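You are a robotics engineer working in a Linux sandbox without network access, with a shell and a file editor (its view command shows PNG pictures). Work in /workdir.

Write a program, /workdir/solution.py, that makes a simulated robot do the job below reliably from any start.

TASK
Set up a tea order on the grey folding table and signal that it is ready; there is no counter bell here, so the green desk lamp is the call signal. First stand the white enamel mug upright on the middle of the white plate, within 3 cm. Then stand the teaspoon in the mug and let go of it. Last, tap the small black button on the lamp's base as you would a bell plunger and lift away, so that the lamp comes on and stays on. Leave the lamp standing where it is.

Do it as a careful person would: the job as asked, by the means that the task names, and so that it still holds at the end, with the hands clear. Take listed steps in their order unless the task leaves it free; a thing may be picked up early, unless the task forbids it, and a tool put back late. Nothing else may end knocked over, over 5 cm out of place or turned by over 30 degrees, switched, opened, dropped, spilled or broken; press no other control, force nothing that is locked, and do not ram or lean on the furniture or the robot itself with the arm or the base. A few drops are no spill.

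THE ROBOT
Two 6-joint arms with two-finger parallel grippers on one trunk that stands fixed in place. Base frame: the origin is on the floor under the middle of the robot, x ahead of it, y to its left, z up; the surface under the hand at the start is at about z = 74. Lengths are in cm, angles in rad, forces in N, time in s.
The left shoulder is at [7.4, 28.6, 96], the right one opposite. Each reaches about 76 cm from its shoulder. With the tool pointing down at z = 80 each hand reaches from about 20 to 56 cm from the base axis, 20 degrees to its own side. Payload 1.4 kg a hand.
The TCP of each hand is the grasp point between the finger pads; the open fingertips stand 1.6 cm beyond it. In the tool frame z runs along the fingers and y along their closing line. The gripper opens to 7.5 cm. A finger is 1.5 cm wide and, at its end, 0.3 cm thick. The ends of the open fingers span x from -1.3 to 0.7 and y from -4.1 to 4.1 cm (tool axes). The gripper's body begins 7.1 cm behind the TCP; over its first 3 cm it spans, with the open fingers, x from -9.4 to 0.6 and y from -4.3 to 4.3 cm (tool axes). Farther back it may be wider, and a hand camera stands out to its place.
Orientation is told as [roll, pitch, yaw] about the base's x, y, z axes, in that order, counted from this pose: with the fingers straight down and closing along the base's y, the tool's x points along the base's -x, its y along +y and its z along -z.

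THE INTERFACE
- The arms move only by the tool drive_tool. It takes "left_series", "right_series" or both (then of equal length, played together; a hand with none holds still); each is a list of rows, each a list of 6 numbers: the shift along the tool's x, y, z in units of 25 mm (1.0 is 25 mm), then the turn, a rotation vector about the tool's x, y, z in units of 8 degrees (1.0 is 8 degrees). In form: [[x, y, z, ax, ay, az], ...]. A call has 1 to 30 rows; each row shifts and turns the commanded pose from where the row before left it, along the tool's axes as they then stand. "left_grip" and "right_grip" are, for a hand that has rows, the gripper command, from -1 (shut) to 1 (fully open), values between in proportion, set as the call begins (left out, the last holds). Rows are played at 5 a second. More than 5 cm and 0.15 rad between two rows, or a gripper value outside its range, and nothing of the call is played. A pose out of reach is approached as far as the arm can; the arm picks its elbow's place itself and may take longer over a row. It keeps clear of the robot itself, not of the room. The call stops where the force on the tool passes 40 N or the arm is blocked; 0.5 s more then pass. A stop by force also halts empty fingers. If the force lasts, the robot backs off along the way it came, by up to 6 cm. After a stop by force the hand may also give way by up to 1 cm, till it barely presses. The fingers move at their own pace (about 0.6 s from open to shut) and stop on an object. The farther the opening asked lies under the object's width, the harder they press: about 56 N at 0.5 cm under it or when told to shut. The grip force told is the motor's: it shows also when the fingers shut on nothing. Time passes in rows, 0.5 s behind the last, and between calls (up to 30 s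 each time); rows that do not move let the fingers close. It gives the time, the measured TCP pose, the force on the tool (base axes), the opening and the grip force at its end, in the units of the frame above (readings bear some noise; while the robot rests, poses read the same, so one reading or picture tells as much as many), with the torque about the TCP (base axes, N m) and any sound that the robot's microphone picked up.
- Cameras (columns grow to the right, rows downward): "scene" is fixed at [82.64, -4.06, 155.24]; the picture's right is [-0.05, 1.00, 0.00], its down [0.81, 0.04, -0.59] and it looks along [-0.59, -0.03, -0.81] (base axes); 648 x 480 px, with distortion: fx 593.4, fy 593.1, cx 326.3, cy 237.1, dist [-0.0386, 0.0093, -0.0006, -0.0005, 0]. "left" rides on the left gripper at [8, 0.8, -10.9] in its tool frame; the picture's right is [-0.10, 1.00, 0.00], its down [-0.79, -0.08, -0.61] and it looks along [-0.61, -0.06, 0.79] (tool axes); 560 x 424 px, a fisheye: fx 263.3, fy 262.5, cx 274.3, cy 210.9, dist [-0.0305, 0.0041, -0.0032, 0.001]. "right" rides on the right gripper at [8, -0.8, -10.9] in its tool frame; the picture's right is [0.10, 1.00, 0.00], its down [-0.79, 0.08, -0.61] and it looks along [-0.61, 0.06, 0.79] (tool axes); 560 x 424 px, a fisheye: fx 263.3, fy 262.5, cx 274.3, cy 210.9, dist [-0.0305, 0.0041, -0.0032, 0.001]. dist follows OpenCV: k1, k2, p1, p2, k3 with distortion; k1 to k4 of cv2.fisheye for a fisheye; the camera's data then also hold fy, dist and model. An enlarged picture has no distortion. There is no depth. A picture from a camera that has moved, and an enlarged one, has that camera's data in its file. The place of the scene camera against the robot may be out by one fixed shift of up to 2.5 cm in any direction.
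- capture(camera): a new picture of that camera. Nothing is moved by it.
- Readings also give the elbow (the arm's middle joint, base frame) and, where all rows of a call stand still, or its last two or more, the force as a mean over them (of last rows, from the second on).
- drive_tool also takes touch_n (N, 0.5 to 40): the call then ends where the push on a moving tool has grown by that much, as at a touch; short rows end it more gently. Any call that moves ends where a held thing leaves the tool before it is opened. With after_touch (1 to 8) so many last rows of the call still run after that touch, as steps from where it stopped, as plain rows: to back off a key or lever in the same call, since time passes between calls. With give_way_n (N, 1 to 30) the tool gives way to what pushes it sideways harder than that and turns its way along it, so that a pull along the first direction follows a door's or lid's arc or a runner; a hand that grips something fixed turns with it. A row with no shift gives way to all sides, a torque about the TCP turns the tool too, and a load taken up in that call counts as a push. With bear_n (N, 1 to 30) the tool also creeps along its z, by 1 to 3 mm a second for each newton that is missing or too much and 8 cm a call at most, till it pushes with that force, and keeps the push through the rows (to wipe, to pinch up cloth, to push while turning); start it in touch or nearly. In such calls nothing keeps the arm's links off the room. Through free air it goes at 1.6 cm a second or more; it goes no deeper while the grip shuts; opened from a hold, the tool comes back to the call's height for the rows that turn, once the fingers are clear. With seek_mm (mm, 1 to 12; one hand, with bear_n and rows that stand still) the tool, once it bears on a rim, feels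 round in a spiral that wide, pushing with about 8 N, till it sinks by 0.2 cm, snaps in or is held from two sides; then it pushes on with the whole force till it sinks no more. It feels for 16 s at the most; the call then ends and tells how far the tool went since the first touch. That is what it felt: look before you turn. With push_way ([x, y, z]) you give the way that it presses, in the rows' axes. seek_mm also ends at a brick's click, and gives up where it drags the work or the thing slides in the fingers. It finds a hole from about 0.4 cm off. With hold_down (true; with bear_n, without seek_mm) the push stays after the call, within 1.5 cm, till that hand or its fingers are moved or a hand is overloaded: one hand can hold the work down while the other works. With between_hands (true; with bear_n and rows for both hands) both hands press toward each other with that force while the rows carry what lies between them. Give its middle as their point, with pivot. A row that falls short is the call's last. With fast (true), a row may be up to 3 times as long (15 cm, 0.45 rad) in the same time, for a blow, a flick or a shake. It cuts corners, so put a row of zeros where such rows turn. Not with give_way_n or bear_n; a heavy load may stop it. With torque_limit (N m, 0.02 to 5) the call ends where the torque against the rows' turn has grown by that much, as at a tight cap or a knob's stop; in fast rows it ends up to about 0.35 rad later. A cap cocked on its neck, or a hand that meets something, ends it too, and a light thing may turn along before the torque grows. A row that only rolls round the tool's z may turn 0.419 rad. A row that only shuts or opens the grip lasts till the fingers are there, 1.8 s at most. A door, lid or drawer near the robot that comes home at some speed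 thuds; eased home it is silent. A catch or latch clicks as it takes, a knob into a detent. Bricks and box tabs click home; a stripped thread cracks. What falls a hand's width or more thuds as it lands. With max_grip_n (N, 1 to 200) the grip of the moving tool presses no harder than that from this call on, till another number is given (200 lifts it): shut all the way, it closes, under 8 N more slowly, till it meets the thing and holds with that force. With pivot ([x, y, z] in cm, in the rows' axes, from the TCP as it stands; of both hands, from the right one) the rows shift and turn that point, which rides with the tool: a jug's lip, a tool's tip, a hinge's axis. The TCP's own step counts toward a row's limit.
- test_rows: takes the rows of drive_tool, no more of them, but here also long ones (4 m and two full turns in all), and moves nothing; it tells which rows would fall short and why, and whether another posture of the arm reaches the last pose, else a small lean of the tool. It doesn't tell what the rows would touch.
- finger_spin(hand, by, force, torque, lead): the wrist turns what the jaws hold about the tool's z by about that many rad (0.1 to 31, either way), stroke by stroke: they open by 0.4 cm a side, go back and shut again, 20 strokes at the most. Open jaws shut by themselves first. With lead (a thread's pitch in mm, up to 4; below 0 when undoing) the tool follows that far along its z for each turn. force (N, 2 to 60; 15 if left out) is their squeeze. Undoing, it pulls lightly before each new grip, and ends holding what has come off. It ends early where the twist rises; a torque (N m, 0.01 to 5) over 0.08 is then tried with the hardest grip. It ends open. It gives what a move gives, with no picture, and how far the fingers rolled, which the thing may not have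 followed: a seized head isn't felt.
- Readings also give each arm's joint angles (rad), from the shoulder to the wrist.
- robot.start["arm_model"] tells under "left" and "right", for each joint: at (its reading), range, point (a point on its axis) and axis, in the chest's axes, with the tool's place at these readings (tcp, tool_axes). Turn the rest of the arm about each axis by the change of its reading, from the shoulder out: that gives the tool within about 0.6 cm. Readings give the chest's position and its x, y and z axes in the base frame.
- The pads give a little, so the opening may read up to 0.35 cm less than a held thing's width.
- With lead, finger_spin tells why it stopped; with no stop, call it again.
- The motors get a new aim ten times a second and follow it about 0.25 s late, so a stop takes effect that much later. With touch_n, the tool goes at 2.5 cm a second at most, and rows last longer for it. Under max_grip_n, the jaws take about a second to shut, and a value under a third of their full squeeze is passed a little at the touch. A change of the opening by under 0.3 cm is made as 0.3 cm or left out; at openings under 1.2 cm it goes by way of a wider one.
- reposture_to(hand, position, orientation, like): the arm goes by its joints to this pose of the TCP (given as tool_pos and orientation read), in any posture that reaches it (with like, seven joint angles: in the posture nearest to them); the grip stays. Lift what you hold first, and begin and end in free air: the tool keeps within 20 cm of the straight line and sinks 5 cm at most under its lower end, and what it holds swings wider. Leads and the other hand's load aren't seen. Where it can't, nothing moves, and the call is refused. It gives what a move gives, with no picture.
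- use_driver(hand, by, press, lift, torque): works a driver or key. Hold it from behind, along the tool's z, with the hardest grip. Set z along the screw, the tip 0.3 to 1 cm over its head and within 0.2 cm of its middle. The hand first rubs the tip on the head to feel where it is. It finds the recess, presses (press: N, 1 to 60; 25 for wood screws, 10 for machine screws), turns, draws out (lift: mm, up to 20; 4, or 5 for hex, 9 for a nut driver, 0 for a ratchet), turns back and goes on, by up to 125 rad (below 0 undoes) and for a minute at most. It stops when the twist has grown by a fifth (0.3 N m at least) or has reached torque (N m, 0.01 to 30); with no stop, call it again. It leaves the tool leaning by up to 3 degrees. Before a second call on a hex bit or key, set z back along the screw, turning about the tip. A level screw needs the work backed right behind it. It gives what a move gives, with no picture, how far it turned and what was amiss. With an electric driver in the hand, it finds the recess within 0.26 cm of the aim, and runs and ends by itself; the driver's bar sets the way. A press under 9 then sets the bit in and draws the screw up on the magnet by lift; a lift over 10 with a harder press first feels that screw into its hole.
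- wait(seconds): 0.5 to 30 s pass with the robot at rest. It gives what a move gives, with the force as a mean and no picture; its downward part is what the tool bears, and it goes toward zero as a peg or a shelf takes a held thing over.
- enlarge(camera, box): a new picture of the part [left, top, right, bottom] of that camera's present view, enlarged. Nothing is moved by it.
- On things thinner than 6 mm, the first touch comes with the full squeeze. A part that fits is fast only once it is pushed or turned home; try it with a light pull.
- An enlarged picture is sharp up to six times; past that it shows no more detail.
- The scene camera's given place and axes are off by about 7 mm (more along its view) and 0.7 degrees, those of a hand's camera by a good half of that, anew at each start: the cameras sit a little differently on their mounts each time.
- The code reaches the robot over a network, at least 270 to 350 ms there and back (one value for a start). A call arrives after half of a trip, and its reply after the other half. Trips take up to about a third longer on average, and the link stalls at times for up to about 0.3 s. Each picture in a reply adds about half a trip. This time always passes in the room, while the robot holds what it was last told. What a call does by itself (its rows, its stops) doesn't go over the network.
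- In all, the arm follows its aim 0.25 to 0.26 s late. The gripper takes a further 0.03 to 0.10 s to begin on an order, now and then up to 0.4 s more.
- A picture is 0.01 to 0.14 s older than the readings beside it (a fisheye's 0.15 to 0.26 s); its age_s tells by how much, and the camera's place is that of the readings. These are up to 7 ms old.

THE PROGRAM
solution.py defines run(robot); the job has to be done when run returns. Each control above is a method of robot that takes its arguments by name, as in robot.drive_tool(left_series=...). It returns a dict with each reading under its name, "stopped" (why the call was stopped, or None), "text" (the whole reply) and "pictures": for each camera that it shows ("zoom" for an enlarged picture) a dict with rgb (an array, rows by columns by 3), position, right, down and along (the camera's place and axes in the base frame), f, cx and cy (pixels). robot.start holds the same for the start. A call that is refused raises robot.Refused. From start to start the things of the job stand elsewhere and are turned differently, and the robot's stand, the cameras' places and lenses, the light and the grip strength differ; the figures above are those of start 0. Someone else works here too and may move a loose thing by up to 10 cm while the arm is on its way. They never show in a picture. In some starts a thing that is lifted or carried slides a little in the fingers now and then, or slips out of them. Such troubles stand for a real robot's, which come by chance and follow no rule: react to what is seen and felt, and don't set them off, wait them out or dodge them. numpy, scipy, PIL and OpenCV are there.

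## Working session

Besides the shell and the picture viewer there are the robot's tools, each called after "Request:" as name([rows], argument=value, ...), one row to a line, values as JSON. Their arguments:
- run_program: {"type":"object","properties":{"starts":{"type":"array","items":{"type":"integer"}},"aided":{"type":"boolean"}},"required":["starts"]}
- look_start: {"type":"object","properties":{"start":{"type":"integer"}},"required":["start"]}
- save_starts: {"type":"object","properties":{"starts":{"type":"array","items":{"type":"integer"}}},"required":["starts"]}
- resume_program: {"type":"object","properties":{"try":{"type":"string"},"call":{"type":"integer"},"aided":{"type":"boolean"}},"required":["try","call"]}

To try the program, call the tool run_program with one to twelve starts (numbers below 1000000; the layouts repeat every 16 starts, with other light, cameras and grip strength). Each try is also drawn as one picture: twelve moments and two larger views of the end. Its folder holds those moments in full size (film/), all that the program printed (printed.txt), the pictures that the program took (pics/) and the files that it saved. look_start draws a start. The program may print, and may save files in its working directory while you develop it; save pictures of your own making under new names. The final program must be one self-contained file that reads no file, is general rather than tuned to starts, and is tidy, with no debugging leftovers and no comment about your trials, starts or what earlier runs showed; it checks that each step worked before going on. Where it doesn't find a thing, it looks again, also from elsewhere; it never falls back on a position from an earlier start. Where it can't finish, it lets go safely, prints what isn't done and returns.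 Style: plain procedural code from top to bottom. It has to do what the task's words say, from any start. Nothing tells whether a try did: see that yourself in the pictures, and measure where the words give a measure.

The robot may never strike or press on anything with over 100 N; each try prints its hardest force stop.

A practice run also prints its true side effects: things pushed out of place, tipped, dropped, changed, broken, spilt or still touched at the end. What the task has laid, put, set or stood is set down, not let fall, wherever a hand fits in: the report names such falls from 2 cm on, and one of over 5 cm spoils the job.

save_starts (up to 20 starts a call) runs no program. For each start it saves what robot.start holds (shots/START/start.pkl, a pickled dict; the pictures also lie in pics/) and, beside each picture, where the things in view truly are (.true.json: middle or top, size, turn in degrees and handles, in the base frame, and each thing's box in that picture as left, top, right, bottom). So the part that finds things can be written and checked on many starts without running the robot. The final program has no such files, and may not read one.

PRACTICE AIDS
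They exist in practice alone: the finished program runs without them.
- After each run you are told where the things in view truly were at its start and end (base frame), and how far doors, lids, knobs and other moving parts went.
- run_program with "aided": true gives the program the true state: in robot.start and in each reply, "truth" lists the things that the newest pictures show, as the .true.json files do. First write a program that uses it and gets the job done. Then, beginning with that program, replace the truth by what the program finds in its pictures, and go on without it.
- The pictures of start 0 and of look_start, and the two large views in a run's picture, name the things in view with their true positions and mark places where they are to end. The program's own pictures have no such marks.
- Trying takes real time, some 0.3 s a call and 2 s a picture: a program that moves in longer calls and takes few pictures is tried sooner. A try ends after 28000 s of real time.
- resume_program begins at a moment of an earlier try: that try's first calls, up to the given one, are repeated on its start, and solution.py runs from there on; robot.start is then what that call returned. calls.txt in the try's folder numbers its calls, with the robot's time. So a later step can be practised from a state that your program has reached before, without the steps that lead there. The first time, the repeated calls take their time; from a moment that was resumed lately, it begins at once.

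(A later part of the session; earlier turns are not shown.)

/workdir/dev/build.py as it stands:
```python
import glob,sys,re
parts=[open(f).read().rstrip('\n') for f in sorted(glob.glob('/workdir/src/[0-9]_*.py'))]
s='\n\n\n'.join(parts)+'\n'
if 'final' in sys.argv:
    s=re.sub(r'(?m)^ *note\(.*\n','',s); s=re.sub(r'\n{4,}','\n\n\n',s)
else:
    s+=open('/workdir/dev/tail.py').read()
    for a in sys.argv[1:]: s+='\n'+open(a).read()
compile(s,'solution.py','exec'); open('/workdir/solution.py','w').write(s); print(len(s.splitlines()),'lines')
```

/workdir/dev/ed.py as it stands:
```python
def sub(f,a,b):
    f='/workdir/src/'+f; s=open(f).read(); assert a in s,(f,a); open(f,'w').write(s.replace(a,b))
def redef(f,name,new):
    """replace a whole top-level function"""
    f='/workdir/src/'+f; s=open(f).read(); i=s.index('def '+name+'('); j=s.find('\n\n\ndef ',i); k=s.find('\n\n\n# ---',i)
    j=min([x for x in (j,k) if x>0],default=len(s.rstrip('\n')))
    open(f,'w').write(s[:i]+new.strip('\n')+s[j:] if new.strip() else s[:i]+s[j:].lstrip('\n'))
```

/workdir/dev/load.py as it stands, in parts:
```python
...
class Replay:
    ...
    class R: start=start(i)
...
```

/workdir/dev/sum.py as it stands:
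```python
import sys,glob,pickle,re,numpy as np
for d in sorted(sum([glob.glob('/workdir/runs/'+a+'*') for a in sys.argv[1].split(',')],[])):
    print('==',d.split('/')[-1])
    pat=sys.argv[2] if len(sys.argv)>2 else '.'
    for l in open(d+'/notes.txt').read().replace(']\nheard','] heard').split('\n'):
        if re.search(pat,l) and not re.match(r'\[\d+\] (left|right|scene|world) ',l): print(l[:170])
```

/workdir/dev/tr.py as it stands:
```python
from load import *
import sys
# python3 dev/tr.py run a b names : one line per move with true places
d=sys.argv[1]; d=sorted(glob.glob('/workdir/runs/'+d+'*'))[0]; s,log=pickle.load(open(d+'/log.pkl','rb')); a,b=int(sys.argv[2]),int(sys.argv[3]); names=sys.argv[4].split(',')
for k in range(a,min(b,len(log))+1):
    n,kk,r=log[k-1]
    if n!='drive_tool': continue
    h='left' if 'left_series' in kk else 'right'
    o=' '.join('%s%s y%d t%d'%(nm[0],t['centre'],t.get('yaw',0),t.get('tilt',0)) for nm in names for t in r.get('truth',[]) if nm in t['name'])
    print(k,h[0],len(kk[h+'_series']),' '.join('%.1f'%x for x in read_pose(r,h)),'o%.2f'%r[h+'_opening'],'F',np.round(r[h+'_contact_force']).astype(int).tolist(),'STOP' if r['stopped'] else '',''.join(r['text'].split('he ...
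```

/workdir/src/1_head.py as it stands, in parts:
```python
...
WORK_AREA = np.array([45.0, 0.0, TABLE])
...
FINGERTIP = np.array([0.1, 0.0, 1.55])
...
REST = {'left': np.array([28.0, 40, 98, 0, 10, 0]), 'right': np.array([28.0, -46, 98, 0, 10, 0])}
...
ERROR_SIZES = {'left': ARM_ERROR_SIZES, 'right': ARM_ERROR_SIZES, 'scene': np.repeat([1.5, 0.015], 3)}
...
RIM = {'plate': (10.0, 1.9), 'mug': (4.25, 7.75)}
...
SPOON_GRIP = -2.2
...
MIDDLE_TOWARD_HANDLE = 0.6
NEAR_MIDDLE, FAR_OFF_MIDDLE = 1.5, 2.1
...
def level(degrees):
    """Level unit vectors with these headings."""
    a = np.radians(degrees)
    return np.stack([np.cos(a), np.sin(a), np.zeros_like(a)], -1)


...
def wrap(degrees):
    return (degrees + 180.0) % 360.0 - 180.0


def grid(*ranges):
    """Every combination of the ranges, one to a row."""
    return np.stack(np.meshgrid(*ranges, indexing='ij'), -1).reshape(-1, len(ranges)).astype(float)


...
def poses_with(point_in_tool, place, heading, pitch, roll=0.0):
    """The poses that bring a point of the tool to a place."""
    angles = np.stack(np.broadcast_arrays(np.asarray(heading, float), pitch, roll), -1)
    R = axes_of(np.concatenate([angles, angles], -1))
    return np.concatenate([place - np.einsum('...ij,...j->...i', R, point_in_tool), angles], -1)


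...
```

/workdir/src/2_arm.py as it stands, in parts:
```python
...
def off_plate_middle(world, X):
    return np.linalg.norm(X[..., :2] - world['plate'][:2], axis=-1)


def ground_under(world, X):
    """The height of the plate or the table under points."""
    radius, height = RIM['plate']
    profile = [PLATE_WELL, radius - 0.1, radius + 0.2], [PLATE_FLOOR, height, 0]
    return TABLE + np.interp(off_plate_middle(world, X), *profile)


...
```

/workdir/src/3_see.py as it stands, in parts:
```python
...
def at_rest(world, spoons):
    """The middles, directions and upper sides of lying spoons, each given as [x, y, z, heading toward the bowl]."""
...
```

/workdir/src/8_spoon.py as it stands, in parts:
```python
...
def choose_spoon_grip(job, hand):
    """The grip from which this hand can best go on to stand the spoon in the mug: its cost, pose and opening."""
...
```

```bash
cd /workdir && cat dev/ed.py | head -30; grep -n "MIDDLE_TOWARD_HANDLE\|NEAR_MIDDLE\|FAR_OFF_MIDDLE\|mug_off_middle" src/*.py dev/tail.py
```

```text
def sub(f,a,b):
    f='/workdir/src/'+f; s=open(f).read(); assert a in s,(f,a); open(f,'w').write(s.replace(a,b))
def redef(f,name,new):
    """replace a whole top-level function"""
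    f='/workdir/src/'+f; s=open(f).read(); i=s.index('def '+name+'('); j=s.find('\n\n\ndef ',i); k=s.find('\n\n\n# ---',i)
    j=min([x for x in (j,k) if x>0],default=len(s.rstrip('\n')))
    open(f,'w').write(s[:i]+new.strip('\n')+s[j:] if new.strip() else s[:i]+s[j:].lstrip('\n'))
src/1_head.py:71:MIDDLE_TOWARD_HANDLE = 0.6
src/1_head.py:72:NEAR_MIDDLE, FAR_OFF_MIDDLE = 1.5, 2.1
src/7_mug.py:139:    foot = (foot_of(held_rim(job, pose)) + MIDDLE_TOWARD_HANDLE * handle - pose[:3]) @ axes_of(pose)
src/7_mug.py:201:def mug_off_middle(world):
src/7_mug.py:202:    return off_plate_middle(world, world['mug'] + MIDDLE_TOWARD_HANDLE * level(world['handle']))
src/7_mug.py:212:            note('mug stands', world['mug'], world['plate'], mug_off_middle(world))
src/7_mug.py:213:            if mug_off_middle(world) < (NEAR_MIDDLE if attempt < 2 else FAR_OFF_MIDDLE):
src/8_spoon.py:165:        if relocate(job, 'mug', pics) is None or mug_off_middle(job['world']) > FAR_OFF_MIDDLE:
src/8_spoon.py:252:        if mug_off_middle(world) > FAR_OFF_MIDDLE:
```

```bash
cd /workdir && cat > dev/e60.py <<'EOF'
from ed import *
sub('1_head.py','MIDDLE_TOWARD_HANDLE = 0.6\nNEAR_MIDDLE, FAR_OFF_MIDDLE = 1.5, 2.1','MIDDLE_TOWARD_HANDLE = 1.4\nNEAR_MIDDLE, NEAR_ENOUGH, FAR_OFF_MIDDLE = 2.0, 2.4, 2.7')
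sub('7_mug.py','+ MIDDLE_TOWARD_HANDLE * handle - pose[:3])','+ MIDDLE_TOWARD_HANDLE / 2 * handle - pose[:3])')
redef('7_mug.py','mug_off_middle','''
def mug_off_middle(world):
    """How far from the plate's middle the mug stands, whether its handle is counted in or not."""
    return off_plate_middle(world, world['mug'] + np.outer([0, MIDDLE_TOWARD_HANDLE], level(world['handle']))).max()
''')
sub('7_mug.py','(NEAR_MIDDLE if attempt < 2 else FAR_OFF_MIDDLE)','(NEAR_MIDDLE if attempt < 3 else NEAR_ENOUGH)')
EOF
python3 dev/e60.py && python3 dev/build.py dev/p_drop.py && cat dev/p_drop.py
```

```text
1676 lines
# practice only: the first carries let the spoon fall at random places on or beside the plate; the lamp is skipped
_put = put_spoon_in
def put_spoon_in(job, hand):
    job['dropped'] = job.get('dropped', 0) + 1
    if job['dropped'] > 2: return _put(job, hand)
    w = job['world']; rng = np.random.default_rng(int(abs(job['errors']['left'][0] * 1e6)) + job['dropped'])
    pose = where(job, hand); r = [0, 7.0, 10.3][job['dropped']]
    a, t, p = grid(heading_of(job['spoon home'][:3] - w['plate']) + rng.uniform(-30, 30) + np.array([-20, 0, 20]), [-110, -90, -70, 70, 90, 110], [0]).T
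    goals = poses_with(job['hold'][0], w['plate'] + r * level(a) + 2.5 * UP, wrap(a + t), pose[4])
    goal = goals[(tightness(job, hand, goals, 2.0) + rng.uniform(0, 2, len(a))).argmin()]
    note('DROP at r', r)
    travel(job, hand, shifted(goal, 3 * UP)); move(job, hand, goal)
    set_fingers(job, hand, 2.0); set_fingers(job, hand, 0.0); move(job, hand, shifted(goal, 6 * UP))
    raise Setback('dropped')
_aim = aim_spoon
def aim_spoon(job, hand):
    goal = _aim(job, hand); pic = take(job, OTHER[hand]); pose = where(job, hand)
    u, v = np.clip(project(pic, pose[:3] + axes_of(pose) @ FINGERTIP), 46, 370).astype(int).tolist()
    job['robot'].enlarge(camera=OTHER[hand], box=[u - 44, v - 33, u + 44, v + 33])
    return goal
def switch_lamp_on(job): pass
```

Request:
run_program(starts=[81,84,86,87], aided=true)

```text
start 81: the program ran to its end; ended at 1110 s after 605 calls; force stops 0; side effects: plate was pushed out of place; picture: runs/029_start81/film.png
truly, at the start (base frame, cm): enamel mug middle [56.9, -7.5, 78.0], turned -90.0 degrees; side plate middle [32.6, 5.2, 75.0], turned -151.0 degrees; teaspoon middle [32.4, 24.4, 74.7], turned 2.0 degrees; lamp button middle [54.2, 22.3, 76.6], slid to -0.0 (shut 0.0, open 0.3); lamp neck middle [59.5, 23.7, 91.3], turned to 0.2 degrees (shut -35.0, open 30.0); lamp gooseneck middle [60.7, 18.2, 96.7], turned to -0.0 degrees (shut -70.0, open 70.0); lamp shade middle [62.7, 11.4, 97.9], turned to 0.0 degrees (shut -50.0, open 40.0); desk lamp middle [59.2, 20.3, 80.8], turned -90.0 degrees; packet of labels middle [60.8, 33.6, 74.6], turned -90.0 degrees
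truly, at the end (base frame, cm): enamel mug middle [37.7, 9.6, 78.6], turned -67.0 degrees; side plate middle [37.3, 10.0, 75.0], turned -124.0 degrees; teaspoon middle [34.3, 14.3, 75.9], turned 34.0 degrees; lamp button middle [54.2, 22.3, 76.6], slid to -0.0 (shut 0.0, open 0.3); lamp neck middle [59.5, 23.7, 91.3], turned to 0.2 degrees (shut -35.0, open 30.0); lamp gooseneck middle [60.7, 18.2, 96.7], turned to -0.0 degrees (shut -70.0, open 70.0); packet of labels middle [60.8, 33.6, 74.6], turned -90.0 degrees; desk lamp middle [59.2, 20.3, 80.8], turned -90.0 degrees; lamp shade middle [62.7, 11.4, 97.9], turned to 0.0 degrees (shut -50.0, open 40.0)
truly, parts that move: lamp button slides from 0 (shut) to 3 (open) mm: -0 at the start, -0 to -0 on the way, -0 at the end; lamp neck turns from -35 (shut) to 30 (open) degrees: 0.2 at the start, 0.2 to 0.2 on the way, 0.2 at the end; lamp gooseneck turns from -70 (shut) to 70 (open) degrees: -0 at the start, -0 to -0 on the way, -0 at the end; lamp shade turns from -50 (shut) to 40 (open) degrees: 0 at the start, 0 to 0 on the way, 0 at the end; locking tongue turns from 0 (shut) to 60 (open) degrees: -6 at the start, -6 to -6 on the way, -6 at the end; locking tab turns from 0 (shut) to 90 (open) degrees: -0 at the start, -0 to -0 on the way, -0 at the end
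Done: mug on the plate
Trying the teaspoon again: dropped
Trying the teaspoon again: the teaspoon is no longer where it was
Trying the teaspoon again: the teaspoon is no longer where it was
Trying the teaspoon again: the teaspoon is no longer where it was
Trying the teaspoon again: the teaspoon is not to be seen
Trying the teaspoon again: the teaspoon did not come along: the fingers are empty
Trying the teaspoon again: the teaspoon is no longer where it was
Trying the teaspoon again: the teaspoon is no longer where it was
Trying the teaspoon again: the teaspoon is no longer where it was
Trying the teaspoon again: the teaspoon is no longer where it was
Not done: teaspoon in the mug, lamp on (the teaspoon does not stand in the mug)

start 84: the program ran to its end; ended at 366 s after 215 calls; force stops 0; side effects: none; picture: runs/029_start84/film.png
truly, at the start (base frame, cm): enamel mug middle [63.0, -24.6, 78.0], turned -90.0 degrees; side plate middle [35.7, -10.0, 75.0], turned 104.0 degrees; teaspoon middle [45.7, 19.8, 74.7], turned -110.0 degrees; lamp button middle [59.2, 17.3, 76.6], slid to -0.0 (shut 0.0, open 0.3); lamp gooseneck middle [65.7, 13.2, 96.7], turned to -0.0 degrees (shut -70.0, open 70.0); lamp neck middle [64.5, 18.7, 91.3], turned to 0.2 degrees (shut -35.0, open 30.0); lamp shade middle [67.7, 6.4, 97.9], turned to 0.0 degrees (shut -50.0, open 40.0)
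truly, at the end (base frame, cm): enamel mug middle [36.4, -10.8, 78.6], turned -85.0 degrees; side plate middle [35.9, -10.1, 75.0], turned 108.0 degrees; teaspoon middle [38.2, -8.6, 80.5], turned -164.0 degrees; lamp button middle [59.2, 17.3, 76.6], slid to -0.0 (shut 0.0, open 0.3); lamp neck middle [64.5, 18.7, 91.3], turned to 0.2 degrees (shut -35.0, open 30.0); packet of labels middle [65.8, 28.6, 74.6], turned -90.0 degrees; lamp gooseneck middle [65.7, 13.2, 96.7], turned to -0.0 degrees (shut -70.0, open 70.0)
truly, parts that move: lamp button slides from 0 (shut) to 3 (open) mm: -0 at the start, -0 to -0 on the way, -0 at the end; lamp gooseneck turns from -70 (shut) to 70 (open) degrees: -0 at the start, -0 to -0 on the way, -0 at the end; lamp neck turns from -35 (shut) to 30 (open) degrees: 0.2 at the start, 0.2 to 0.2 on the way, 0.2 at the end; lamp shade turns from -50 (shut) to 40 (open) degrees: 0 at the start, 0 to 0 on the way, 0 at the end; locking tongue turns from 0 (shut) to 60 (open) degrees: -6 at the start, -6 to -6 on the way, -6 at the end; locking tab turns from 0 (shut) to 90 (open) degrees: -0 at the start, -0 to -0 on the way, -0 at the end
Done: mug on the plate
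Trying the teaspoon again: dropped
Trying the teaspoon again: the left hand did not arrive: out of reach
Done: teaspoon in the mug
Done: lamp on

start 86: the program ran to its end; ended at 402 s after 227 calls; force stops 0; side effects: none; picture: runs/029_start86/film.png
truly, at the start (base frame, cm): enamel mug middle [61.3, -6.4, 78.0], turned -90.0 degrees; side plate middle [35.9, -16.4, 75.0], turned 106.0 degrees; teaspoon middle [30.2, 21.9, 74.7], turned -119.0 degrees; lamp button middle [54.2, 12.3, 76.6], slid to -0.0 (shut 0.0, open 0.3); lamp neck middle [59.5, 13.7, 91.3], turned to 0.2 degrees (shut -35.0, open 30.0); lamp gooseneck middle [60.7, 8.2, 96.7], turned to -0.0 degrees (shut -70.0, open 70.0); lamp shade middle [62.7, 1.4, 97.9], turned to 0.0 degrees (shut -50.0, open 40.0); desk lamp middle [59.2, 10.3, 80.8], turned -90.0 degrees; packet of labels middle [60.8, 23.6, 74.6], turned -90.0 degrees
truly, at the end (base frame, cm): enamel mug middle [36.1, -16.9, 78.6], turned -101.0 degrees; side plate middle [35.7, -16.0, 75.0], turned 105.0 degrees; teaspoon middle [38.7, -16.8, 81.2], turned 174.0 degrees; lamp button middle [54.2, 12.3, 76.6], slid to -0.0 (shut 0.0, open 0.3); lamp neck middle [59.5, 13.7, 91.3], turned to 0.2 degrees (shut -35.0, open 30.0); packet of labels middle [60.8, 23.6, 74.6], turned -90.0 degrees
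truly, parts that move: lamp button slides from 0 (shut) to 3 (open) mm: -0 at the start, -0 to -0 on the way, -0 at the end; lamp neck turns from -35 (shut) to 30 (open) degrees: 0.2 at the start, 0.2 to 0.2 on the way, 0.2 at the end; lamp gooseneck turns from -70 (shut) to 70 (open) degrees: -0 at the start, -0 to -0 on the way, -0 at the end; lamp shade turns from -50 (shut) to 40 (open) degrees: 0 at the start, 0 to 0 on the way, 0 at the end
Done: mug on the plate
Trying the teaspoon again: dropped
Trying the teaspoon again: the left hand has no clear way
Done: teaspoon in the mug
Done: lamp on

start 87: the program ran to its end; ended at 697 s after 410 calls; force stops 0; side effects: none; picture: runs/029_start87/film.png
truly, at the start (base frame, cm): enamel mug middle [54.8, -18.8, 78.0], turned -90.0 degrees; side plate middle [34.8, -8.0, 75.0], turned 63.0 degrees; teaspoon middle [39.8, 20.3, 74.7], turned -158.0 degrees; lamp button middle [54.2, 22.3, 76.6], slid to -0.0 (shut 0.0, open 0.3); lamp gooseneck middle [60.7, 18.2, 96.7], turned to -0.0 degrees (shut -70.0, open 70.0); lamp neck middle [59.5, 23.7, 91.3], turned to 0.2 degrees (shut -35.0, open 30.0); lamp shade middle [62.7, 11.4, 97.9], turned to 0.0 degrees (shut -50.0, open 40.0); desk lamp middle [59.2, 20.3, 80.8], turned -90.0 degrees; packet of labels middle [60.8, 33.6, 74.6], turned -90.0 degrees
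truly, at the end (base frame, cm): enamel mug middle [35.3, -9.6, 78.6], turned -76.0 degrees; side plate middle [35.3, -9.0, 75.0], turned 57.0 degrees; teaspoon middle [33.9, -9.2, 80.2], turned 76.0 degrees; lamp button middle [54.2, 22.3, 76.6], slid to -0.0 (shut 0.0, open 0.3); lamp neck middle [59.5, 23.7, 91.3], turned to 0.2 degrees (shut -35.0, open 30.0); lamp gooseneck middle [60.7, 18.2, 96.7], turned to -0.0 degrees (shut -70.0, open 70.0); packet of labels middle [60.8, 33.6, 74.6], turned -90.0 degrees; desk lamp middle [59.2, 20.3, 80.8], turned -90.0 degrees; lamp shade middle [62.7, 11.4, 97.9], turned to 0.0 degrees (shut -50.0, open 40.0)
truly, parts that move: lamp button slides from 0 (shut) to 3 (open) mm: -0 at the start, -0 to -0 on the way, -0 at the end; lamp gooseneck turns from -70 (shut) to 70 (open) degrees: -0 at the start, -0 to -0 on the way, -0 at the end; lamp neck turns from -35 (shut) to 30 (open) degrees: 0.2 at the start, 0.2 to 0.2 on the way, 0.2 at the end; lamp shade turns from -50 (shut) to 40 (open) degrees: 0 at the start, 0 to 0 on the way, 0 at the end; locking tongue turns from 0 (shut) to 60 (open) degrees: -6 at the start, -6 to -6 on the way, -6 at the end; locking tab turns from 0 (shut) to 90 (open) degrees: -0 at the start, -0 to -0 on the way, -0 at the end
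Done: mug on the plate
Trying the teaspoon again: dropped
Trying the teaspoon again: dropped
Trying the teaspoon again: the mug is not where it was stood
Trying the teaspoon again: the teaspoon is not to be seen
Done: teaspoon in the mug
Done: lamp on
```

```bash
cd /workdir && python3 dev/sum.py 029_start81 'spoon|DROP|STOP|slide|gripped|again' | cut -c1-130 | sed -n 1,70p; cat dev/sp.py | head -20
```

```text
== 029_start81
[42] gripped [53.99, -2.91, 80.21, 50.0, 20.0, 0.0] [54.17, -2.79, 80.2, 50.15, 20.33, -0.24] 0.69 56.6
[81] spoon grip left 3.37 [30.69, 24.2, 75.54, 2.82, 5.0, 7.0] 3.0
[86] spoon [31.99, 24.53, 74.7, 3.43] [0.62, 0.73]
[86] spoon grip left 3.32 [30.63, 24.26, 75.53, 3.43, 10.0, 7.0] 3.0
[90] near spoon [31.8, 24.4, 74.7, 1.75] [-0.19, -0.13, 0.0, -1.68] [0.66]
[98] gripped 0.74 [30.44, 24.17, 75.53, 1.75, 10.0, 7.0] [30.69, 23.83, 75.36, 1.57, 10.3, 6.01] 0.57
[99] DROP at r 7.0
[109] spoon shows 0.16
[111] spoon shows 0.08
[113] spoon shows 0.05
[113] spoon grip right 8.81 [28.82, 12.34, 76.77, -178.25, -5.0, -7.0] 1.8
[118] spoon [34.43, 10.97, 75.87, -157.91] [0.21, 0.24]
[125] spoon [32.99, 9.36, 75.61, 364.75] [0.34, 0.36, 0.3]
[125] spoon grip right 30.0 None None
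[126] slide [37.67, 9.75, 75.2] [1.04, 5.91, 0.0]
[128] near spoon [31.02, 8.0, 75.7, 359.5] [-1.97, -1.37, 0.09, -5.25] [0.02]
[133] spoon shows 0.09
[135] spoon shows 0.12
[137] spoon shows 0.09
[137] spoon grip left 30.0 None None
[142] spoon [32.72, 9.41, 75.61, 8.41] [0.4, 0.24]
[148] spoon [33.02, 9.46, 75.63, 7.09] [0.22, 0.32, 0.26]
[148] spoon grip left 30.0 None None
[149] slide [37.69, 10.04, 75.26] [1.04, 5.91, 0.0]
[151] near spoon [35.14, 9.68, 75.96, 17.52] [2.12, 0.22, 0.33, 10.43] [0.04]
[156] spoon shows 0.04
[158] spoon shows 0.05
[160] spoon shows 0.09
[160] spoon grip left 30.0 None None
[165] spoon [32.91, 9.36, 75.61, 5.82] [0.31, 0.3]
[171] spoon [32.99, 9.43, 75.62, 7.09] [0.22, 0.3, 0.29]
[171] spoon grip left 30.0 None None
[172] slide [37.66, 10.01, 75.25] [1.04, 5.91, 0.0]
[174] near spoon [34.99, 11.14, 75.83, 15.91] [2.0, 1.72, 0.2, 8.82] [0.04]
[179] spoon shows 0.04
[181] spoon shows 0.09
[183] spoon shows 0.05
[183] spoon grip left 30.0 None None
[188] spoon [32.84, 9.32, 75.6, 6.82] [0.31, 0.31]
[194] spoon [32.94, 9.43, 75.62, 8.07] [0.2, 0.28, 0.31]
[194] spoon grip left 30.0 None None
[195] slide [37.6, 10.09, 75.25] [1.04, 5.91, 0.0]
[197] near spoon [33.15, 10.54, 75.86, -0.75] [0.21, 1.1, 0.23, -8.82] [0.36]
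[207] spoon grip right 19.31 [29.76, 16.32, 75.52, 179.25, -5.0, -7.0] 1.8
[212] spoon [36.29, 16.57, 74.7, -48.0] [0.33, 0.01]
[218] spoon [43.8, 12.85, 74.76, 176.91] [0.34, 0.0, 0.04]
[222] spoon [33.04, 13.77, 75.73, -150.25] [0.08, 0.21]
[226] spoon [36.32, 13.11, 75.79, -158.25] [0.04, 0.24]
[230] spoon [39.99, 40.39, 74.7, -154.5] [0.0, 0.23]
[235] spoon shows 0.06
[237] spoon shows 0.1
[239] spoon shows 0.11
[255] gripped [30.75, 9.35, 80.68, 60.0, 10.0, 0.0] [30.85, 9.53, 80.78, 59.85, 10.69, -0.32] 0.75 56.0
[293] gripped [36.21, 4.27, 81.0, 50.0, 10.0, 0.0] [35.92, 4.41, 81.07, 50.21, 9.91, 0.95] 0.72 55.6
[342] gripped [31.69, 9.4, 80.62, 60.0, 10.0, 0.0] [31.7, 9.38, 80.69, 60.07, 9.7, -0.18] 0.78 56.3
[382] gripped [28.95, 9.27, 81.0, 60.0, 10.0, 0.0] [29.01, 9.28, 80.83, 60.24, 10.05, -0.31] 0.72 56.3
[416] spoon [32.82, 12.91, 75.85, -1.25] [0.38, 0.24]
[422] spoon [33.86, 12.98, 75.75, 362.09] [0.23, 0.2, 0.29]
[426] spoon [33.88, 13.13, 75.79, 4.5] [0.37, 0.28]
[432] spoon [33.86, 13.31, 75.84, 5.34] [0.19, 0.31, 0.26]
[432] spoon grip left 30.0 None None
[433] slide [38.54, 13.75, 75.22] [-1.04, 5.91, 0.0]
[435] near spoon [34.56, 13.88, 75.96, 1.84] [0.7, 0.57, 0.13, -3.5] [0.32]
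[446] spoon grip right 6.37 [29.96, 19.49, 75.5, -178.16, -10.0, -7.0] 1.8
[451] spoon [35.39, 15.39, 75.78, 225.68] [0.28, 0.1]
[457] spoon [36.21, 15.11, 75.14, 38.82] [0.33, 0.33, 0.0]
[457] spoon grip left 6.62 [36.25, 14.9, 76.48, 38.82, 0.0, 7.0] 3.0
[461] near spoon [34.82, 14.74, 75.0, 41.48] [-1.39, -0.37, -0.14, 2.66] [0.4]
[468] gripped 0.0 [34.87, 14.53, 76.34, 41.48, 0.0, 7.0] [35.86, 13.42, 78.38, 41.04, -0.84, 5.22] 0.0
from load import *
import re
# notes after the drop, with the spoon's true place
d=sorted(glob.glob('/workdir/runs/'+sys.argv[1]+'*'))[0]; s,log=pickle.load(open(d+'/log.pkl','rb')); a,b=int(sys.argv[2]),int(sys.argv[3]); last=None
for l in open(d+'/notes.txt'):
    m=re.match(r'\[(\d+)\] (.*)',l)
    if not m or not a<=int(m[1])<=b or re.match('spoon shows|left|right|scene|world|watch|lifted',m[2]): continue
    t=[t for t in log[int(m[1])-1][2].get('truth',[]) if 'teaspoon' in t['name']]; t=(t[0]['centre'],t[0]['yaw'],t[0].get('tilt')) if t else last
    print(re.sub(r'(\.\d)\d(?=.*\] \[)',r'\1',l.strip())[:110].replace(', ',' '),'' if t==last else 'TRUE %s'%(t,)); last=t
```

View /workdir/runs/029_start81/film.png

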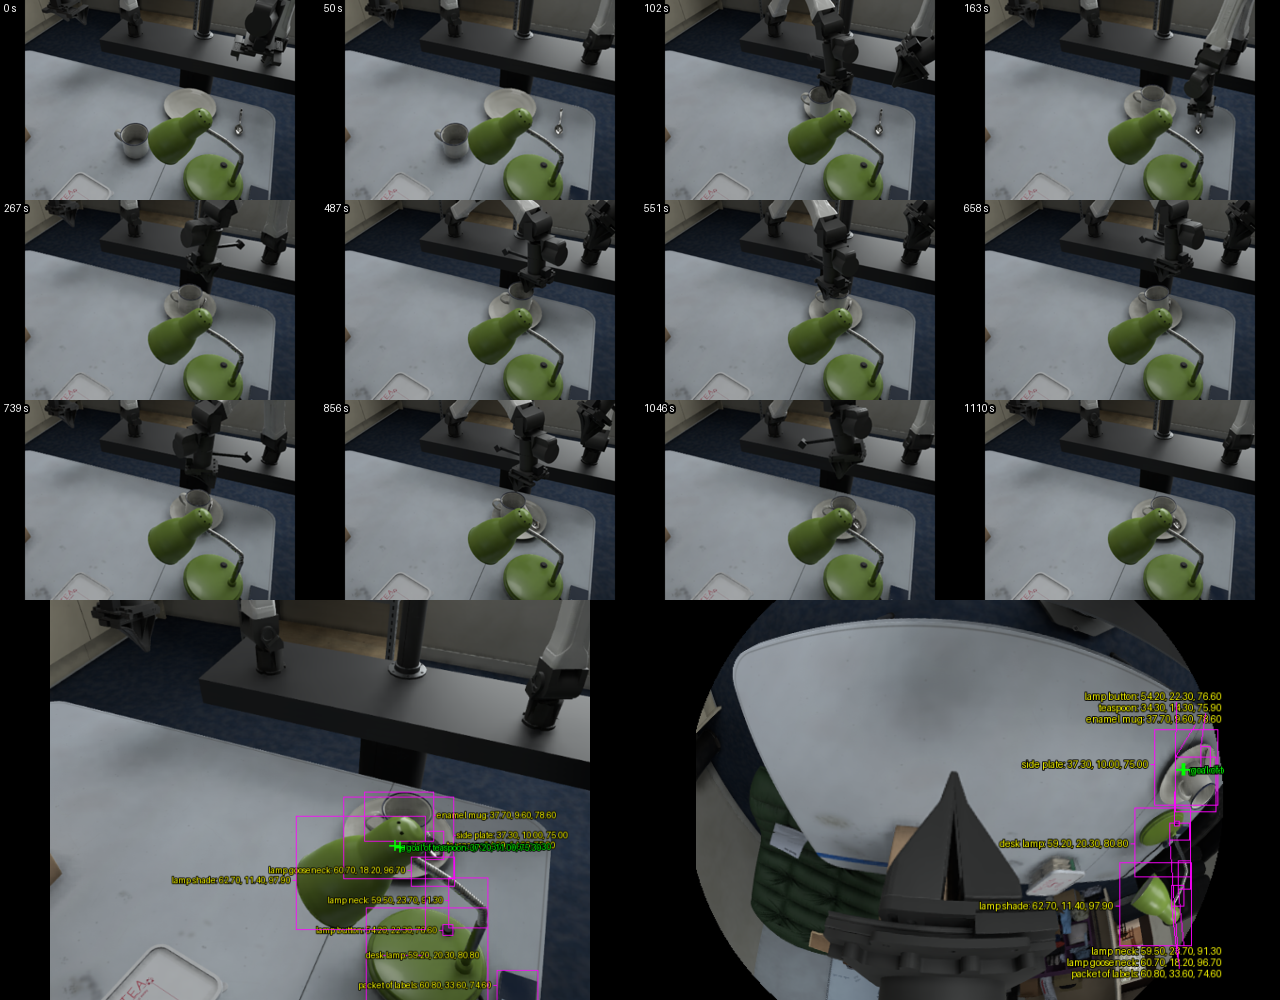

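```bash
cd /workdir && cat > dev/t61.py <<'EOF'
from load import *
import re
n=0
for d in sorted(glob.glob('/workdir/runs/0*')):
    if not os.path.exists(d+'/log.pkl'): continue
    try: s,log=pickle.load(open(d+'/log.pkl','rb'))
    except Exception: continue
    for k,(nm,kk,r) in enumerate(log):
        if isinstance(r,dict) and r.get('stopped') and 'left the tool' in r['stopped']:
            h='left' if 'left_series' in kk else 'right'
            j=k
            while j>0 and not (log[j][0]=='drive_tool' and log[j][1].get(h+'_grip',1)<-0.99): j-=1
            p0=np.array(log[j][2][h+'_tool_pos']); p=np.array(r[h+'_tool_pos'])
            print(d.split('/')[-1],k+1,h[0],'open %.2f'%log[j][2][h+'_opening'],'grip z %.1f'%p0[2],'since grip: dt %.1f dz %.1f dxy %.1f'%(r['t']-log[j][2]['t'],p[2]-p0[2],np.linalg.norm((p-p0)[:2])))
EOF
sed -i '1a import os' dev/t61.py; python3 dev/t61.py
```

```text
Traceback (most recent call last):
  File "/workdir/dev/t61.py", line 9, in <module>
    for k,(nm,kk,r) in enumerate(log):
          ^^^^^^^^^
ValueError: not enough values to unpack (expected 3, got 2)
```

```bash
cd /workdir && python3 dev/tr.py 029_start81 196 207 plate,teaspoon,mug | cut -c1-190; python3 dev/sum.py 029_start84,029_start86,029_start87 'DROP|slide|spoon grip|near spoon' | cut -c1-110; cat dev/load.py | sed -n 1,30p
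```

```text
196 l 7 38.1 9.8 81.9 -60.0 14.8 2.9 o0.00 F [0, -1, 2]   p[32.6 5.2 75.0] y-151 t0 t[32.6 9.7 75.8] y2 t31 m[32.6 3.3 78.6] y-82 t0
198 l 3 38.1 10.3 79.2 -69.6 13.7 1.7 o0.00 F [0, 0, 2]   p[32.6 5.2 75.0] y-151 t0 t[32.6 9.7 75.8] y2 t31 m[32.6 3.3 78.6] y-82 t0
199 l 3 38.0 10.3 78.1 -69.9 13.6 1.5 o0.00 F [0, 0, 3]   p[32.6 5.2 75.0] y-151 t0 t[32.6 9.7 75.7] y1 t25 m[32.6 3.3 78.6] y-82 t0
200 l 1 38.0 10.3 77.5 -69.9 13.5 1.4 o0.00 F [1, -1, 1]   p[32.6 5.2 75.0] y-151 t0 t[32.5 9.6 75.7] y0 t2 m[32.6 3.3 78.6] y-82 t0
201 l 1 38.0 10.2 77.1 -69.8 13.7 1.4 o0.00 F [3, -2, 0]   p[32.6 5.2 75.0] y-151 t0 t[32.5 9.6 75.8] y-1 t22 m[32.6 3.3 78.6] y-82 t0
202 l 1 38.0 10.3 76.9 -69.7 13.9 1.6 o0.00 F [0, -1, 5]   p[32.6 5.2 75.0] y-151 t0 t[32.4 9.7 75.9] y-2 t35 m[32.6 3.3 78.6] y-82 t0
203 l 1 37.9 10.2 76.9 -69.8 13.9 1.6 o0.00 F [-6, 2, 7]   p[32.6 5.2 75.0] y-151 t0 t[32.4 9.7 75.9] y-2 t35 m[32.6 3.3 78.6] y-82 t0
204 l 1 38.0 10.3 76.8 -69.7 13.9 1.6 o0.00 F [-5, 2, 9]   p[32.6 5.2 75.0] y-151 t0 t[32.4 9.7 75.9] y-2 t35 m[32.6 3.3 78.6] y-82 t0
205 l 1 38.0 10.2 76.7 -69.7 14.0 1.6 o0.00 F [-5, 2, 11]   p[32.6 5.2 75.2] y-151 t2 t[32.5 9.7 75.9] y-2 t36 m[32.7 3.4 78.8] y-83 t2
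206 l 11 39.8 14.1 76.2 -70.2 18.0 0.2 o0.00 F [-2, -3, 6]   p[34.5 8.1 75.8] y-148 t10 t[34.1 12.7 76.1] y-1 t43 m[34.8 6.7 79.7] y-79 t10
207 l 4 38.6 15.8 80.6 -69.5 12.8 -0.4 o0.00 F [-3, 1, -2]   p[34.6 7.8 75.0] y-145 t0 t[33.9 11.7 75.6] y4 t14 m[34.7 5.9 78.6] y-76 t0
== 029_start84
[88] spoon grip left 0.79 [45.18, 23.99, 75.35, 72.0, -25.0, 7.0] 3.0
[93] spoon grip left 0.78 [45.25, 23.59, 75.35, 71.09, -25.0, 7.0] 3.0
[97] near spoon [44.32, 21.39, 74.7, -108.91] [0.18, 0.53, 0.0, 0.0] [0.72]
[107] DROP at r 7.0
[121] spoon grip left 4.32 [33.64, -1.15, 76.44, 71.09, -25.0, 7.0] 3.0
[132] spoon grip left 2.67 [37.13, -1.6, 76.51, 31.16, -20.0, 7.0] 3.0
[136] near spoon [33.64, -3.22, 75.85, -148.0] [-0.12, 0.21, 0.03, 0.84] [0.43]
[144] DROP at r 10.3
[166] spoon grip left 2.24 [36.23, -1.8, 76.31, 32.0, -25.0, 7.0] 3.0
[172] spoon grip left 2.6 [36.56, -1.98, 76.27, 30.25, -25.0, 7.0] 3.0
[176] near spoon [33.99, -3.42, 75.85, -147.16] [0.06, -0.1, 0.01, 2.59] [0.35]
== 029_start86
[85] spoon grip left 0.87 [31.69, 23.77, 75.35, 59.09, -25.0, 7.0] 3.0
[90] spoon grip left 0.86 [31.73, 23.5, 75.35, 57.75, -25.0, 7.0] 3.0
[94] near spoon [30.22, 21.19, 74.7, 239.5] [0.19, 0.09, 0.0, 1.75] [0.72]
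[102] DROP at r 7.0
[118] spoon grip right 4.34 [34.98, -9.04, 76.52, 59.5, -20.0, 7.0] 3.0
[143] spoon grip left 8.44 [30.61, -11.0, 76.47, 176.84, -15.0, -7.0] 3.0
[148] near spoon [34.82, -10.93, 76.03, -4.84] [1.5, 0.04, 0.11, -1.68] [0.35]
[159] DROP at r 10.3
[180] spoon grip right 30.0 None None
[191] spoon grip left 9.64 [31.17, -11.16, 76.4, 179.66, -10.0, -7.0] 3.0
[196] near spoon [34.55, -11.26, 75.96, -0.27] [-0.19, -0.26, -0.07, 0.07] [0.37]
== 029_start87
[77] spoon grip left 1.92 [41.34, 22.4, 75.52, 24.0, -5.0, 7.0] 3.0
[82] spoon grip left 1.93 [41.4, 22.38, 75.52, 25.25, -5.0, 7.0] 3.0
[86] near spoon [38.9, 21.55, 74.7, 204.34] [-0.21, 0.04, 0.0, -0.91] [0.81]
[96] DROP at r 7.0
[110] spoon grip left 4.51 [36.96, 0.87, 76.61, 24.34, -20.0, 7.0] 1.8
[121] spoon grip left 4.81 [38.72, 0.01, 76.68, 16.0, -10.0, 7.0] 1.8
[125] near spoon [36.17, -0.4, 75.86, -163.16] [-0.03, 0.12, 0.02, 0.84] [0.48]
[133] DROP at r 10.3
[147] spoon grip left 30.0 None None
[158] spoon grip left 2.68 [29.04, 4.28, 75.44, -76.16, 25.0, -7.0] 3.0
[162] near spoon [29.41, 1.06, 75.41, -78.82] [-0.36, 0.48, -0.27, -2.66] [0.38]
[312] spoon grip right 1.53 [29.06, 3.75, 75.46, 101.18, -15.0, 7.0] 3.0
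[375] spoon grip left 2.99 [28.04, 3.55, 75.48, -46.09, 20.0, -7.0] 3.0
[379] near spoon [30.49, 0.68, 75.61, 320.91] [0.75, -0.84, 0.12, 7.0] [0.3]
import sys,glob; sys.path.insert(0,'/workdir/dev')
from util import load_pic,truth,start,dots,circ,pickle,os,json
from util import grid as sheet
for _f in sorted(glob.glob('/workdir/src/[0-9]_*.py')): exec(compile(open(_f).read(),_f,'exec'))
np.set_printoptions(linewidth=200,suppress=True)
def load_run(d):
    d=sorted(glob.glob('/workdir/runs/'+d+'*'))[0] if not os.path.isdir(d) else d
    s,log=pickle.load(open(d+'/log.pkl','rb'))
    for c,p in s['pictures'].items(): p['rgb']=cv2.imread(f'{d}/pics/000_{c}.png')[:,:,::-1].copy()
    files=iter(sorted([f for f in glob.glob(d+'/pics/*.png') if not os.path.basename(f).startswith('000')],key=lambda f:int(os.path.basename(f).split('_')[0])))
    for name,k,r in log:
        for c,p in r.get('pictures',{}).items():
            f=next(files,None)
            if f: assert f.endswith(c+'.png'); p['rgb']=cv2.imread(f)[:,:,::-1].copy()
    return s,log
class Done(BaseException): pass
class Replay:
    class Refused(Exception): pass
    def __init__(s,d,upto=None,strict=True): s.start,s.log=load_run(d); s.n=0; s.upto=upto or len(s.log)
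    def __getattr__(s,name):
        def g(**k):
            if s.n>=s.upto: raise Done()
            n,kk,r=s.log[s.n]
            if n!=name: raise Done(f'call {s.n+1}: {name} vs {n}')
            s.n+=1; return r
        return g
def show(d,ns,path='/workdir/pics/a.png',n=4,size=(400,303),cams=None):
    s,log=load_run(d); ims=[]
    for k,(name,kk,r) in enumerate(log):
        for c,p in r.get('pictures',{}).items():
```

```bash
cd /workdir && sed -i 's/    for k,(nm,kk,r) in enumerate(log):/    if log and len(log[0])!=3: continue\n    for k,(nm,kk,r) in enumerate(log):/' dev/t61.py && python3 dev/t61.py
```

```text
014_start0 79 l open 0.70 grip z 75.8 since grip: dt 4.4 dz 10.0 dxy 10.0
017_start37 102 r open 0.74 grip z 76.8 since grip: dt 30.6 dz 12.8 dxy 43.7
020_start52 117 l open 0.70 grip z 76.1 since grip: dt 4.8 dz 16.0 dxy 16.6
020_start52 144 l open 0.68 grip z 75.9 since grip: dt 4.0 dz 8.6 dxy 7.0
020_start52 168 l open 0.68 grip z 75.8 since grip: dt 1.8 dz 2.8 dxy 0.6
020_start54 99 l open 0.70 grip z 76.1 since grip: dt 3.9 dz 8.0 dxy 9.2
021_start51 133 r open 0.65 grip z 76.0 since grip: dt 5.2 dz 11.4 dxy 12.3
021_start52 105 l open 0.70 grip z 76.0 since grip: dt 5.2 dz 15.9 dxy 16.5
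022_start67 168 r open 2.58 grip z 76.7 since grip: dt 2.6 dz 3.1 dxy 1.3
022_start67 216 r open 0.75 grip z 75.9 since grip: dt 4.7 dz 12.1 dxy 6.5
022_start71 132 l open 0.70 grip z 75.7 since grip: dt 2.7 dz 2.9 dxy 0.7
023_start64 186 l open 0.77 grip z 76.0 since grip: dt 4.7 dz 16.0 dxy 9.0
023_start64 215 r open 0.67 grip z 76.5 since grip: dt 6.3 dz 23.3 dxy 3.8
023_start66 254 l open 0.72 grip z 75.5 since grip: dt 2.7 dz 3.1 dxy 0.6
023_start70 224 l open 0.81 grip z 76.1 since grip: dt 5.4 dz 15.7 dxy 1.8
023_start70 257 r open 0.69 grip z 76.1 since grip: dt 4.5 dz 11.2 dxy 5.2
024_start52 229 l open 0.68 grip z 75.9 since grip: dt 4.9 dz 12.6 dxy 12.5
024_start70 160 l open 0.66 grip z 76.0 since grip: dt 2.4 dz 3.5 dxy 0.2
025_start83 124 l open 0.72 grip z 75.9 since grip: dt 2.2 dz 3.2 dxy 0.8
```

```bash
cd /workdir && cat > dev/t62.py <<'EOF'
from load import *
from multiprocessing import Pool
def variant(alongs, costs, rolls):
    def spoon_grips(world):
        spoon = world['spoon']
        along, slant, flip, lean = grid(alongs, np.arange(-25, 51, 5), [0, 1], rolls).T
        place, heading = spoon[:3] + (SPOON_GRIP + along[:, None]) * level(spoon[3]), wrap(spoon[3] + 180 * flip)
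        place[:, 2] = ground_under(world, place)
        middle = world['plate'] if off_plate_middle(world, spoon) < RIM['plate'][0] else WORK_AREA
        roll = lean * np.sign(level(heading + 90) @ (spoon[:3] - middle))
        poses = poses_with(FINGERTIP, place, heading, slant * (1 - 2 * flip), roll)
        return poses, np.abs(slant - 25) / 20 + np.interp(along, alongs, costs) + np.abs(lean - 7) / 6
    return spoon_grips
V = {'now': variant([-2,-1,0,1,2],[4,1.2,0,.7,3],[7]), 'end': variant([-3.5,-3,-2,-1,0,1,2],[6,5,4,1.2,0,.7,3],[7]),
     'roll': variant([-2,-1,0,1,2],[4,1.2,0,.7,3],[7,-5,-15]), 'both': variant([-3.5,-3,-2,-1,0,1,2],[6,5,4,1.2,0,.7,3],[7,-5,-15])}
def one(i):
    global spoon_grips
    rng = np.random.default_rng(i)
    plate, lamp = [((32.6,5.2),(59.2,20.3)),((35.7,-10),(64.2,15.3)),((35.9,-16.4),(59.2,10.3)),((44.8,-12.8),(59.2,15.3)),((40.2,-6.5),(59.2,20.3)),((33.3,-.7),(59.2,20.3))][i % 6]
    world = {'plate': np.r_[plate, 75.9], 'lamp': np.r_[lamp, -90.0], 'mug': np.r_[plate[0], plate[1] + .7, 82.5], 'handle': -90.0}
    while True:
        c = np.r_[plate, 0] + rng.uniform(4.5, 12) * level(rng.uniform(20, 160)); h = rng.uniform(-180, 180)
        pts = c + np.linspace(-7, 7, 15)[:, None] * level(h)
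        if (np.linalg.norm(pts[:, :2] - world['mug'][:2], axis=1) > 4.4 + np.interp(np.linspace(-7,7,15),[2,4.5,7],[0,1,0])).all(): break
    world['spoon'] = np.r_[c, h]; world['spoon'][:3] = at_rest(world, world['spoon'][None])[0][0]
    reading = {}
    for hd in REST: reading.update({hd + '_tool_pos': REST[hd][:3], hd + '_orientation': [0, 0, 0], hd + '_opening': 0})
    job = {'world': world, 'reading': reading, 'errors': {n: 0 * s for n, s in ERROR_SIZES.items()}, 'load': {'left': [], 'right': []}}
    out = []
    for v in V.values():
        spoon_grips = v
        out.append(min(choose_spoon_grip(job, hd)[0] for hd in REST))
    return [off_plate_middle(world, c), off_plate_middle(world, c + 4.7 * level(h))] + out
note = lambda *a: None
with Pool(4) as p: R = np.array(p.map(one, range(120)))
print(list(V), (R[:, 2:] <= 12).mean(0)); print(np.round(R[R[:, 2] > 12], 1))
EOF
nproc; time OMP_NUM_THREADS=1 python3 dev/t62.py
```

```text
2
['now', 'end', 'roll', 'both'] [0.48333333 0.48333333 0.48333333 0.48333333]
[[ 9.3  6.7 30.  30.  30.  30. ]
 [ 8.3 10.3 30.  30.  30.  30. ]
 [ 6.5 10.1 30.  30.  30.  30. ]
 [ 8.9 12.1 23.5 23.5 23.5 23.5]
 [11.6 13.2 16.9 16.9 16.9 16.9]
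 [10.5  8.5 30.  30.  30.  30. ]
 [ 8.5  7.8 30.  30.  30.  30. ]
 [11.7 14.  19.1 19.1 19.1 19.1]
 [ 9.2 11.8 30.  30.  30.  30. ]
 [ 9.9 11.4 30.  30.  30.  30. ]
 [ 9.3  8.9 20.9 20.9 20.9 20.9]
 [ 9.4 10.4 30.  30.  30.  30. ]
 [ 7.  10.6 30.  30.  30.  30. ]
 [ 9.8  8.8 14.4 14.4 14.4 14.4]
 [10.9 14.5 30.  30.  30.  30. ]
 [ 6.9 10.4 30.  30.  30.  30. ]
 [ 5.9  8.9 23.7 23.7 23.7 23.7]
 [ 9.8 10.7 30.  30.  30.  30. ]
 [ 8.3  6.1 27.  27.  27.  27. ]
 [10.3 13.9 25.1 25.1 25.1 25.1]
 [10.1  7.3 27.1 27.1 27.1 27.1]
 [ 7.4  8.2 30.  30.  30.  30. ]
 [ 9.2 11.5 30.  30.  30.  30. ]
 [11.6  7.8 30.  30.  30.  30. ]
 [ 9.1 10.  30.  30.  30.  30. ]
 [ 8.8 12.5 30.  30.  30.  30. ]
 [ 8.9 10.3 30.  30.  30.  30. ]
 [11.9 10.2 29.9 29.9 29.9 29.9]
 [ 8.7  9.8 30.  30.  30.  30. ]
 [11.6 10.9 12.6 12.6 12.6 12.6]
 [11.4 12.4 15.6 15.6 15.6 15.6]
 [ 6.1  9.5 30.  30.  30.  30. ]
 [10.8  9.6 30.  30.  30.  30. ]
 [11.2 15.5 12.3 12.3 12.3 12.3]
 [ 9.6 12.6 30.  30.  30.  30. ]
 [10.5 11.4 15.8 15.8 15.8 15.8]
 [10.8 14.4 30.  30.  30.  30. ]
 [ 7.8  8.4 21.2 21.2 21.2 21.2]
 [10.  13.2 30.  30.  30.  30. ]
 [ 8.8  8.2 30.  30.  30.  30. ]
 [ 6.   9.7 30.  30.  30.  30. ]
 [ 7.3  7.3 30.  30.  30.  30. ]
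 [ 8.8 11.  30.  30.  30.  30. ]
 [ 9.  10.6 30.  30.  30.  30. ]
 [ 6.3 10.  30.  30.  30.  30. ]
 [ 8.6  8.  30.  30.  30.  30. ]
 [10.   9.8 30.  30.  30.  30. ]
 [ 9.6 11.8 30.  30.  30.  30. ]
 [11.6 14.1 12.  12.  12.  12. ]
 [ 8.3  9.2 30.  30.  30.  30. ]
 [10.4 12.2 30.  30.  30.  30. ]
 [11.6 15.8 22.9 22.9 22.9 22.9]
 [11.2 13.  28.1 28.1 28.1 28.1]
 [11.  12.8 30.  30.  30.  30. ]
 [ 9.3 12.5 24.3 24.3 24.3 24.3]
 [ 9.4 10.8 30.  30.  30.  30. ]
 [ 9.4 10.4 30.  30.  30.  30. ]
 [ 9.1  9.8 30.  30.  30.  30. ]
 [10.  12.7 30.  30.  30.  30. ]
 [ 9.8 10.9 30.  30.  30.  30. ]
 [11.6 14.8 20.3 20.3 20.3 20.3]
 [ 8.1  7.5 30.  30.  30.  30. ]]
real	3m15.438s
user	5m50.333s
sys	0m28.964s
```

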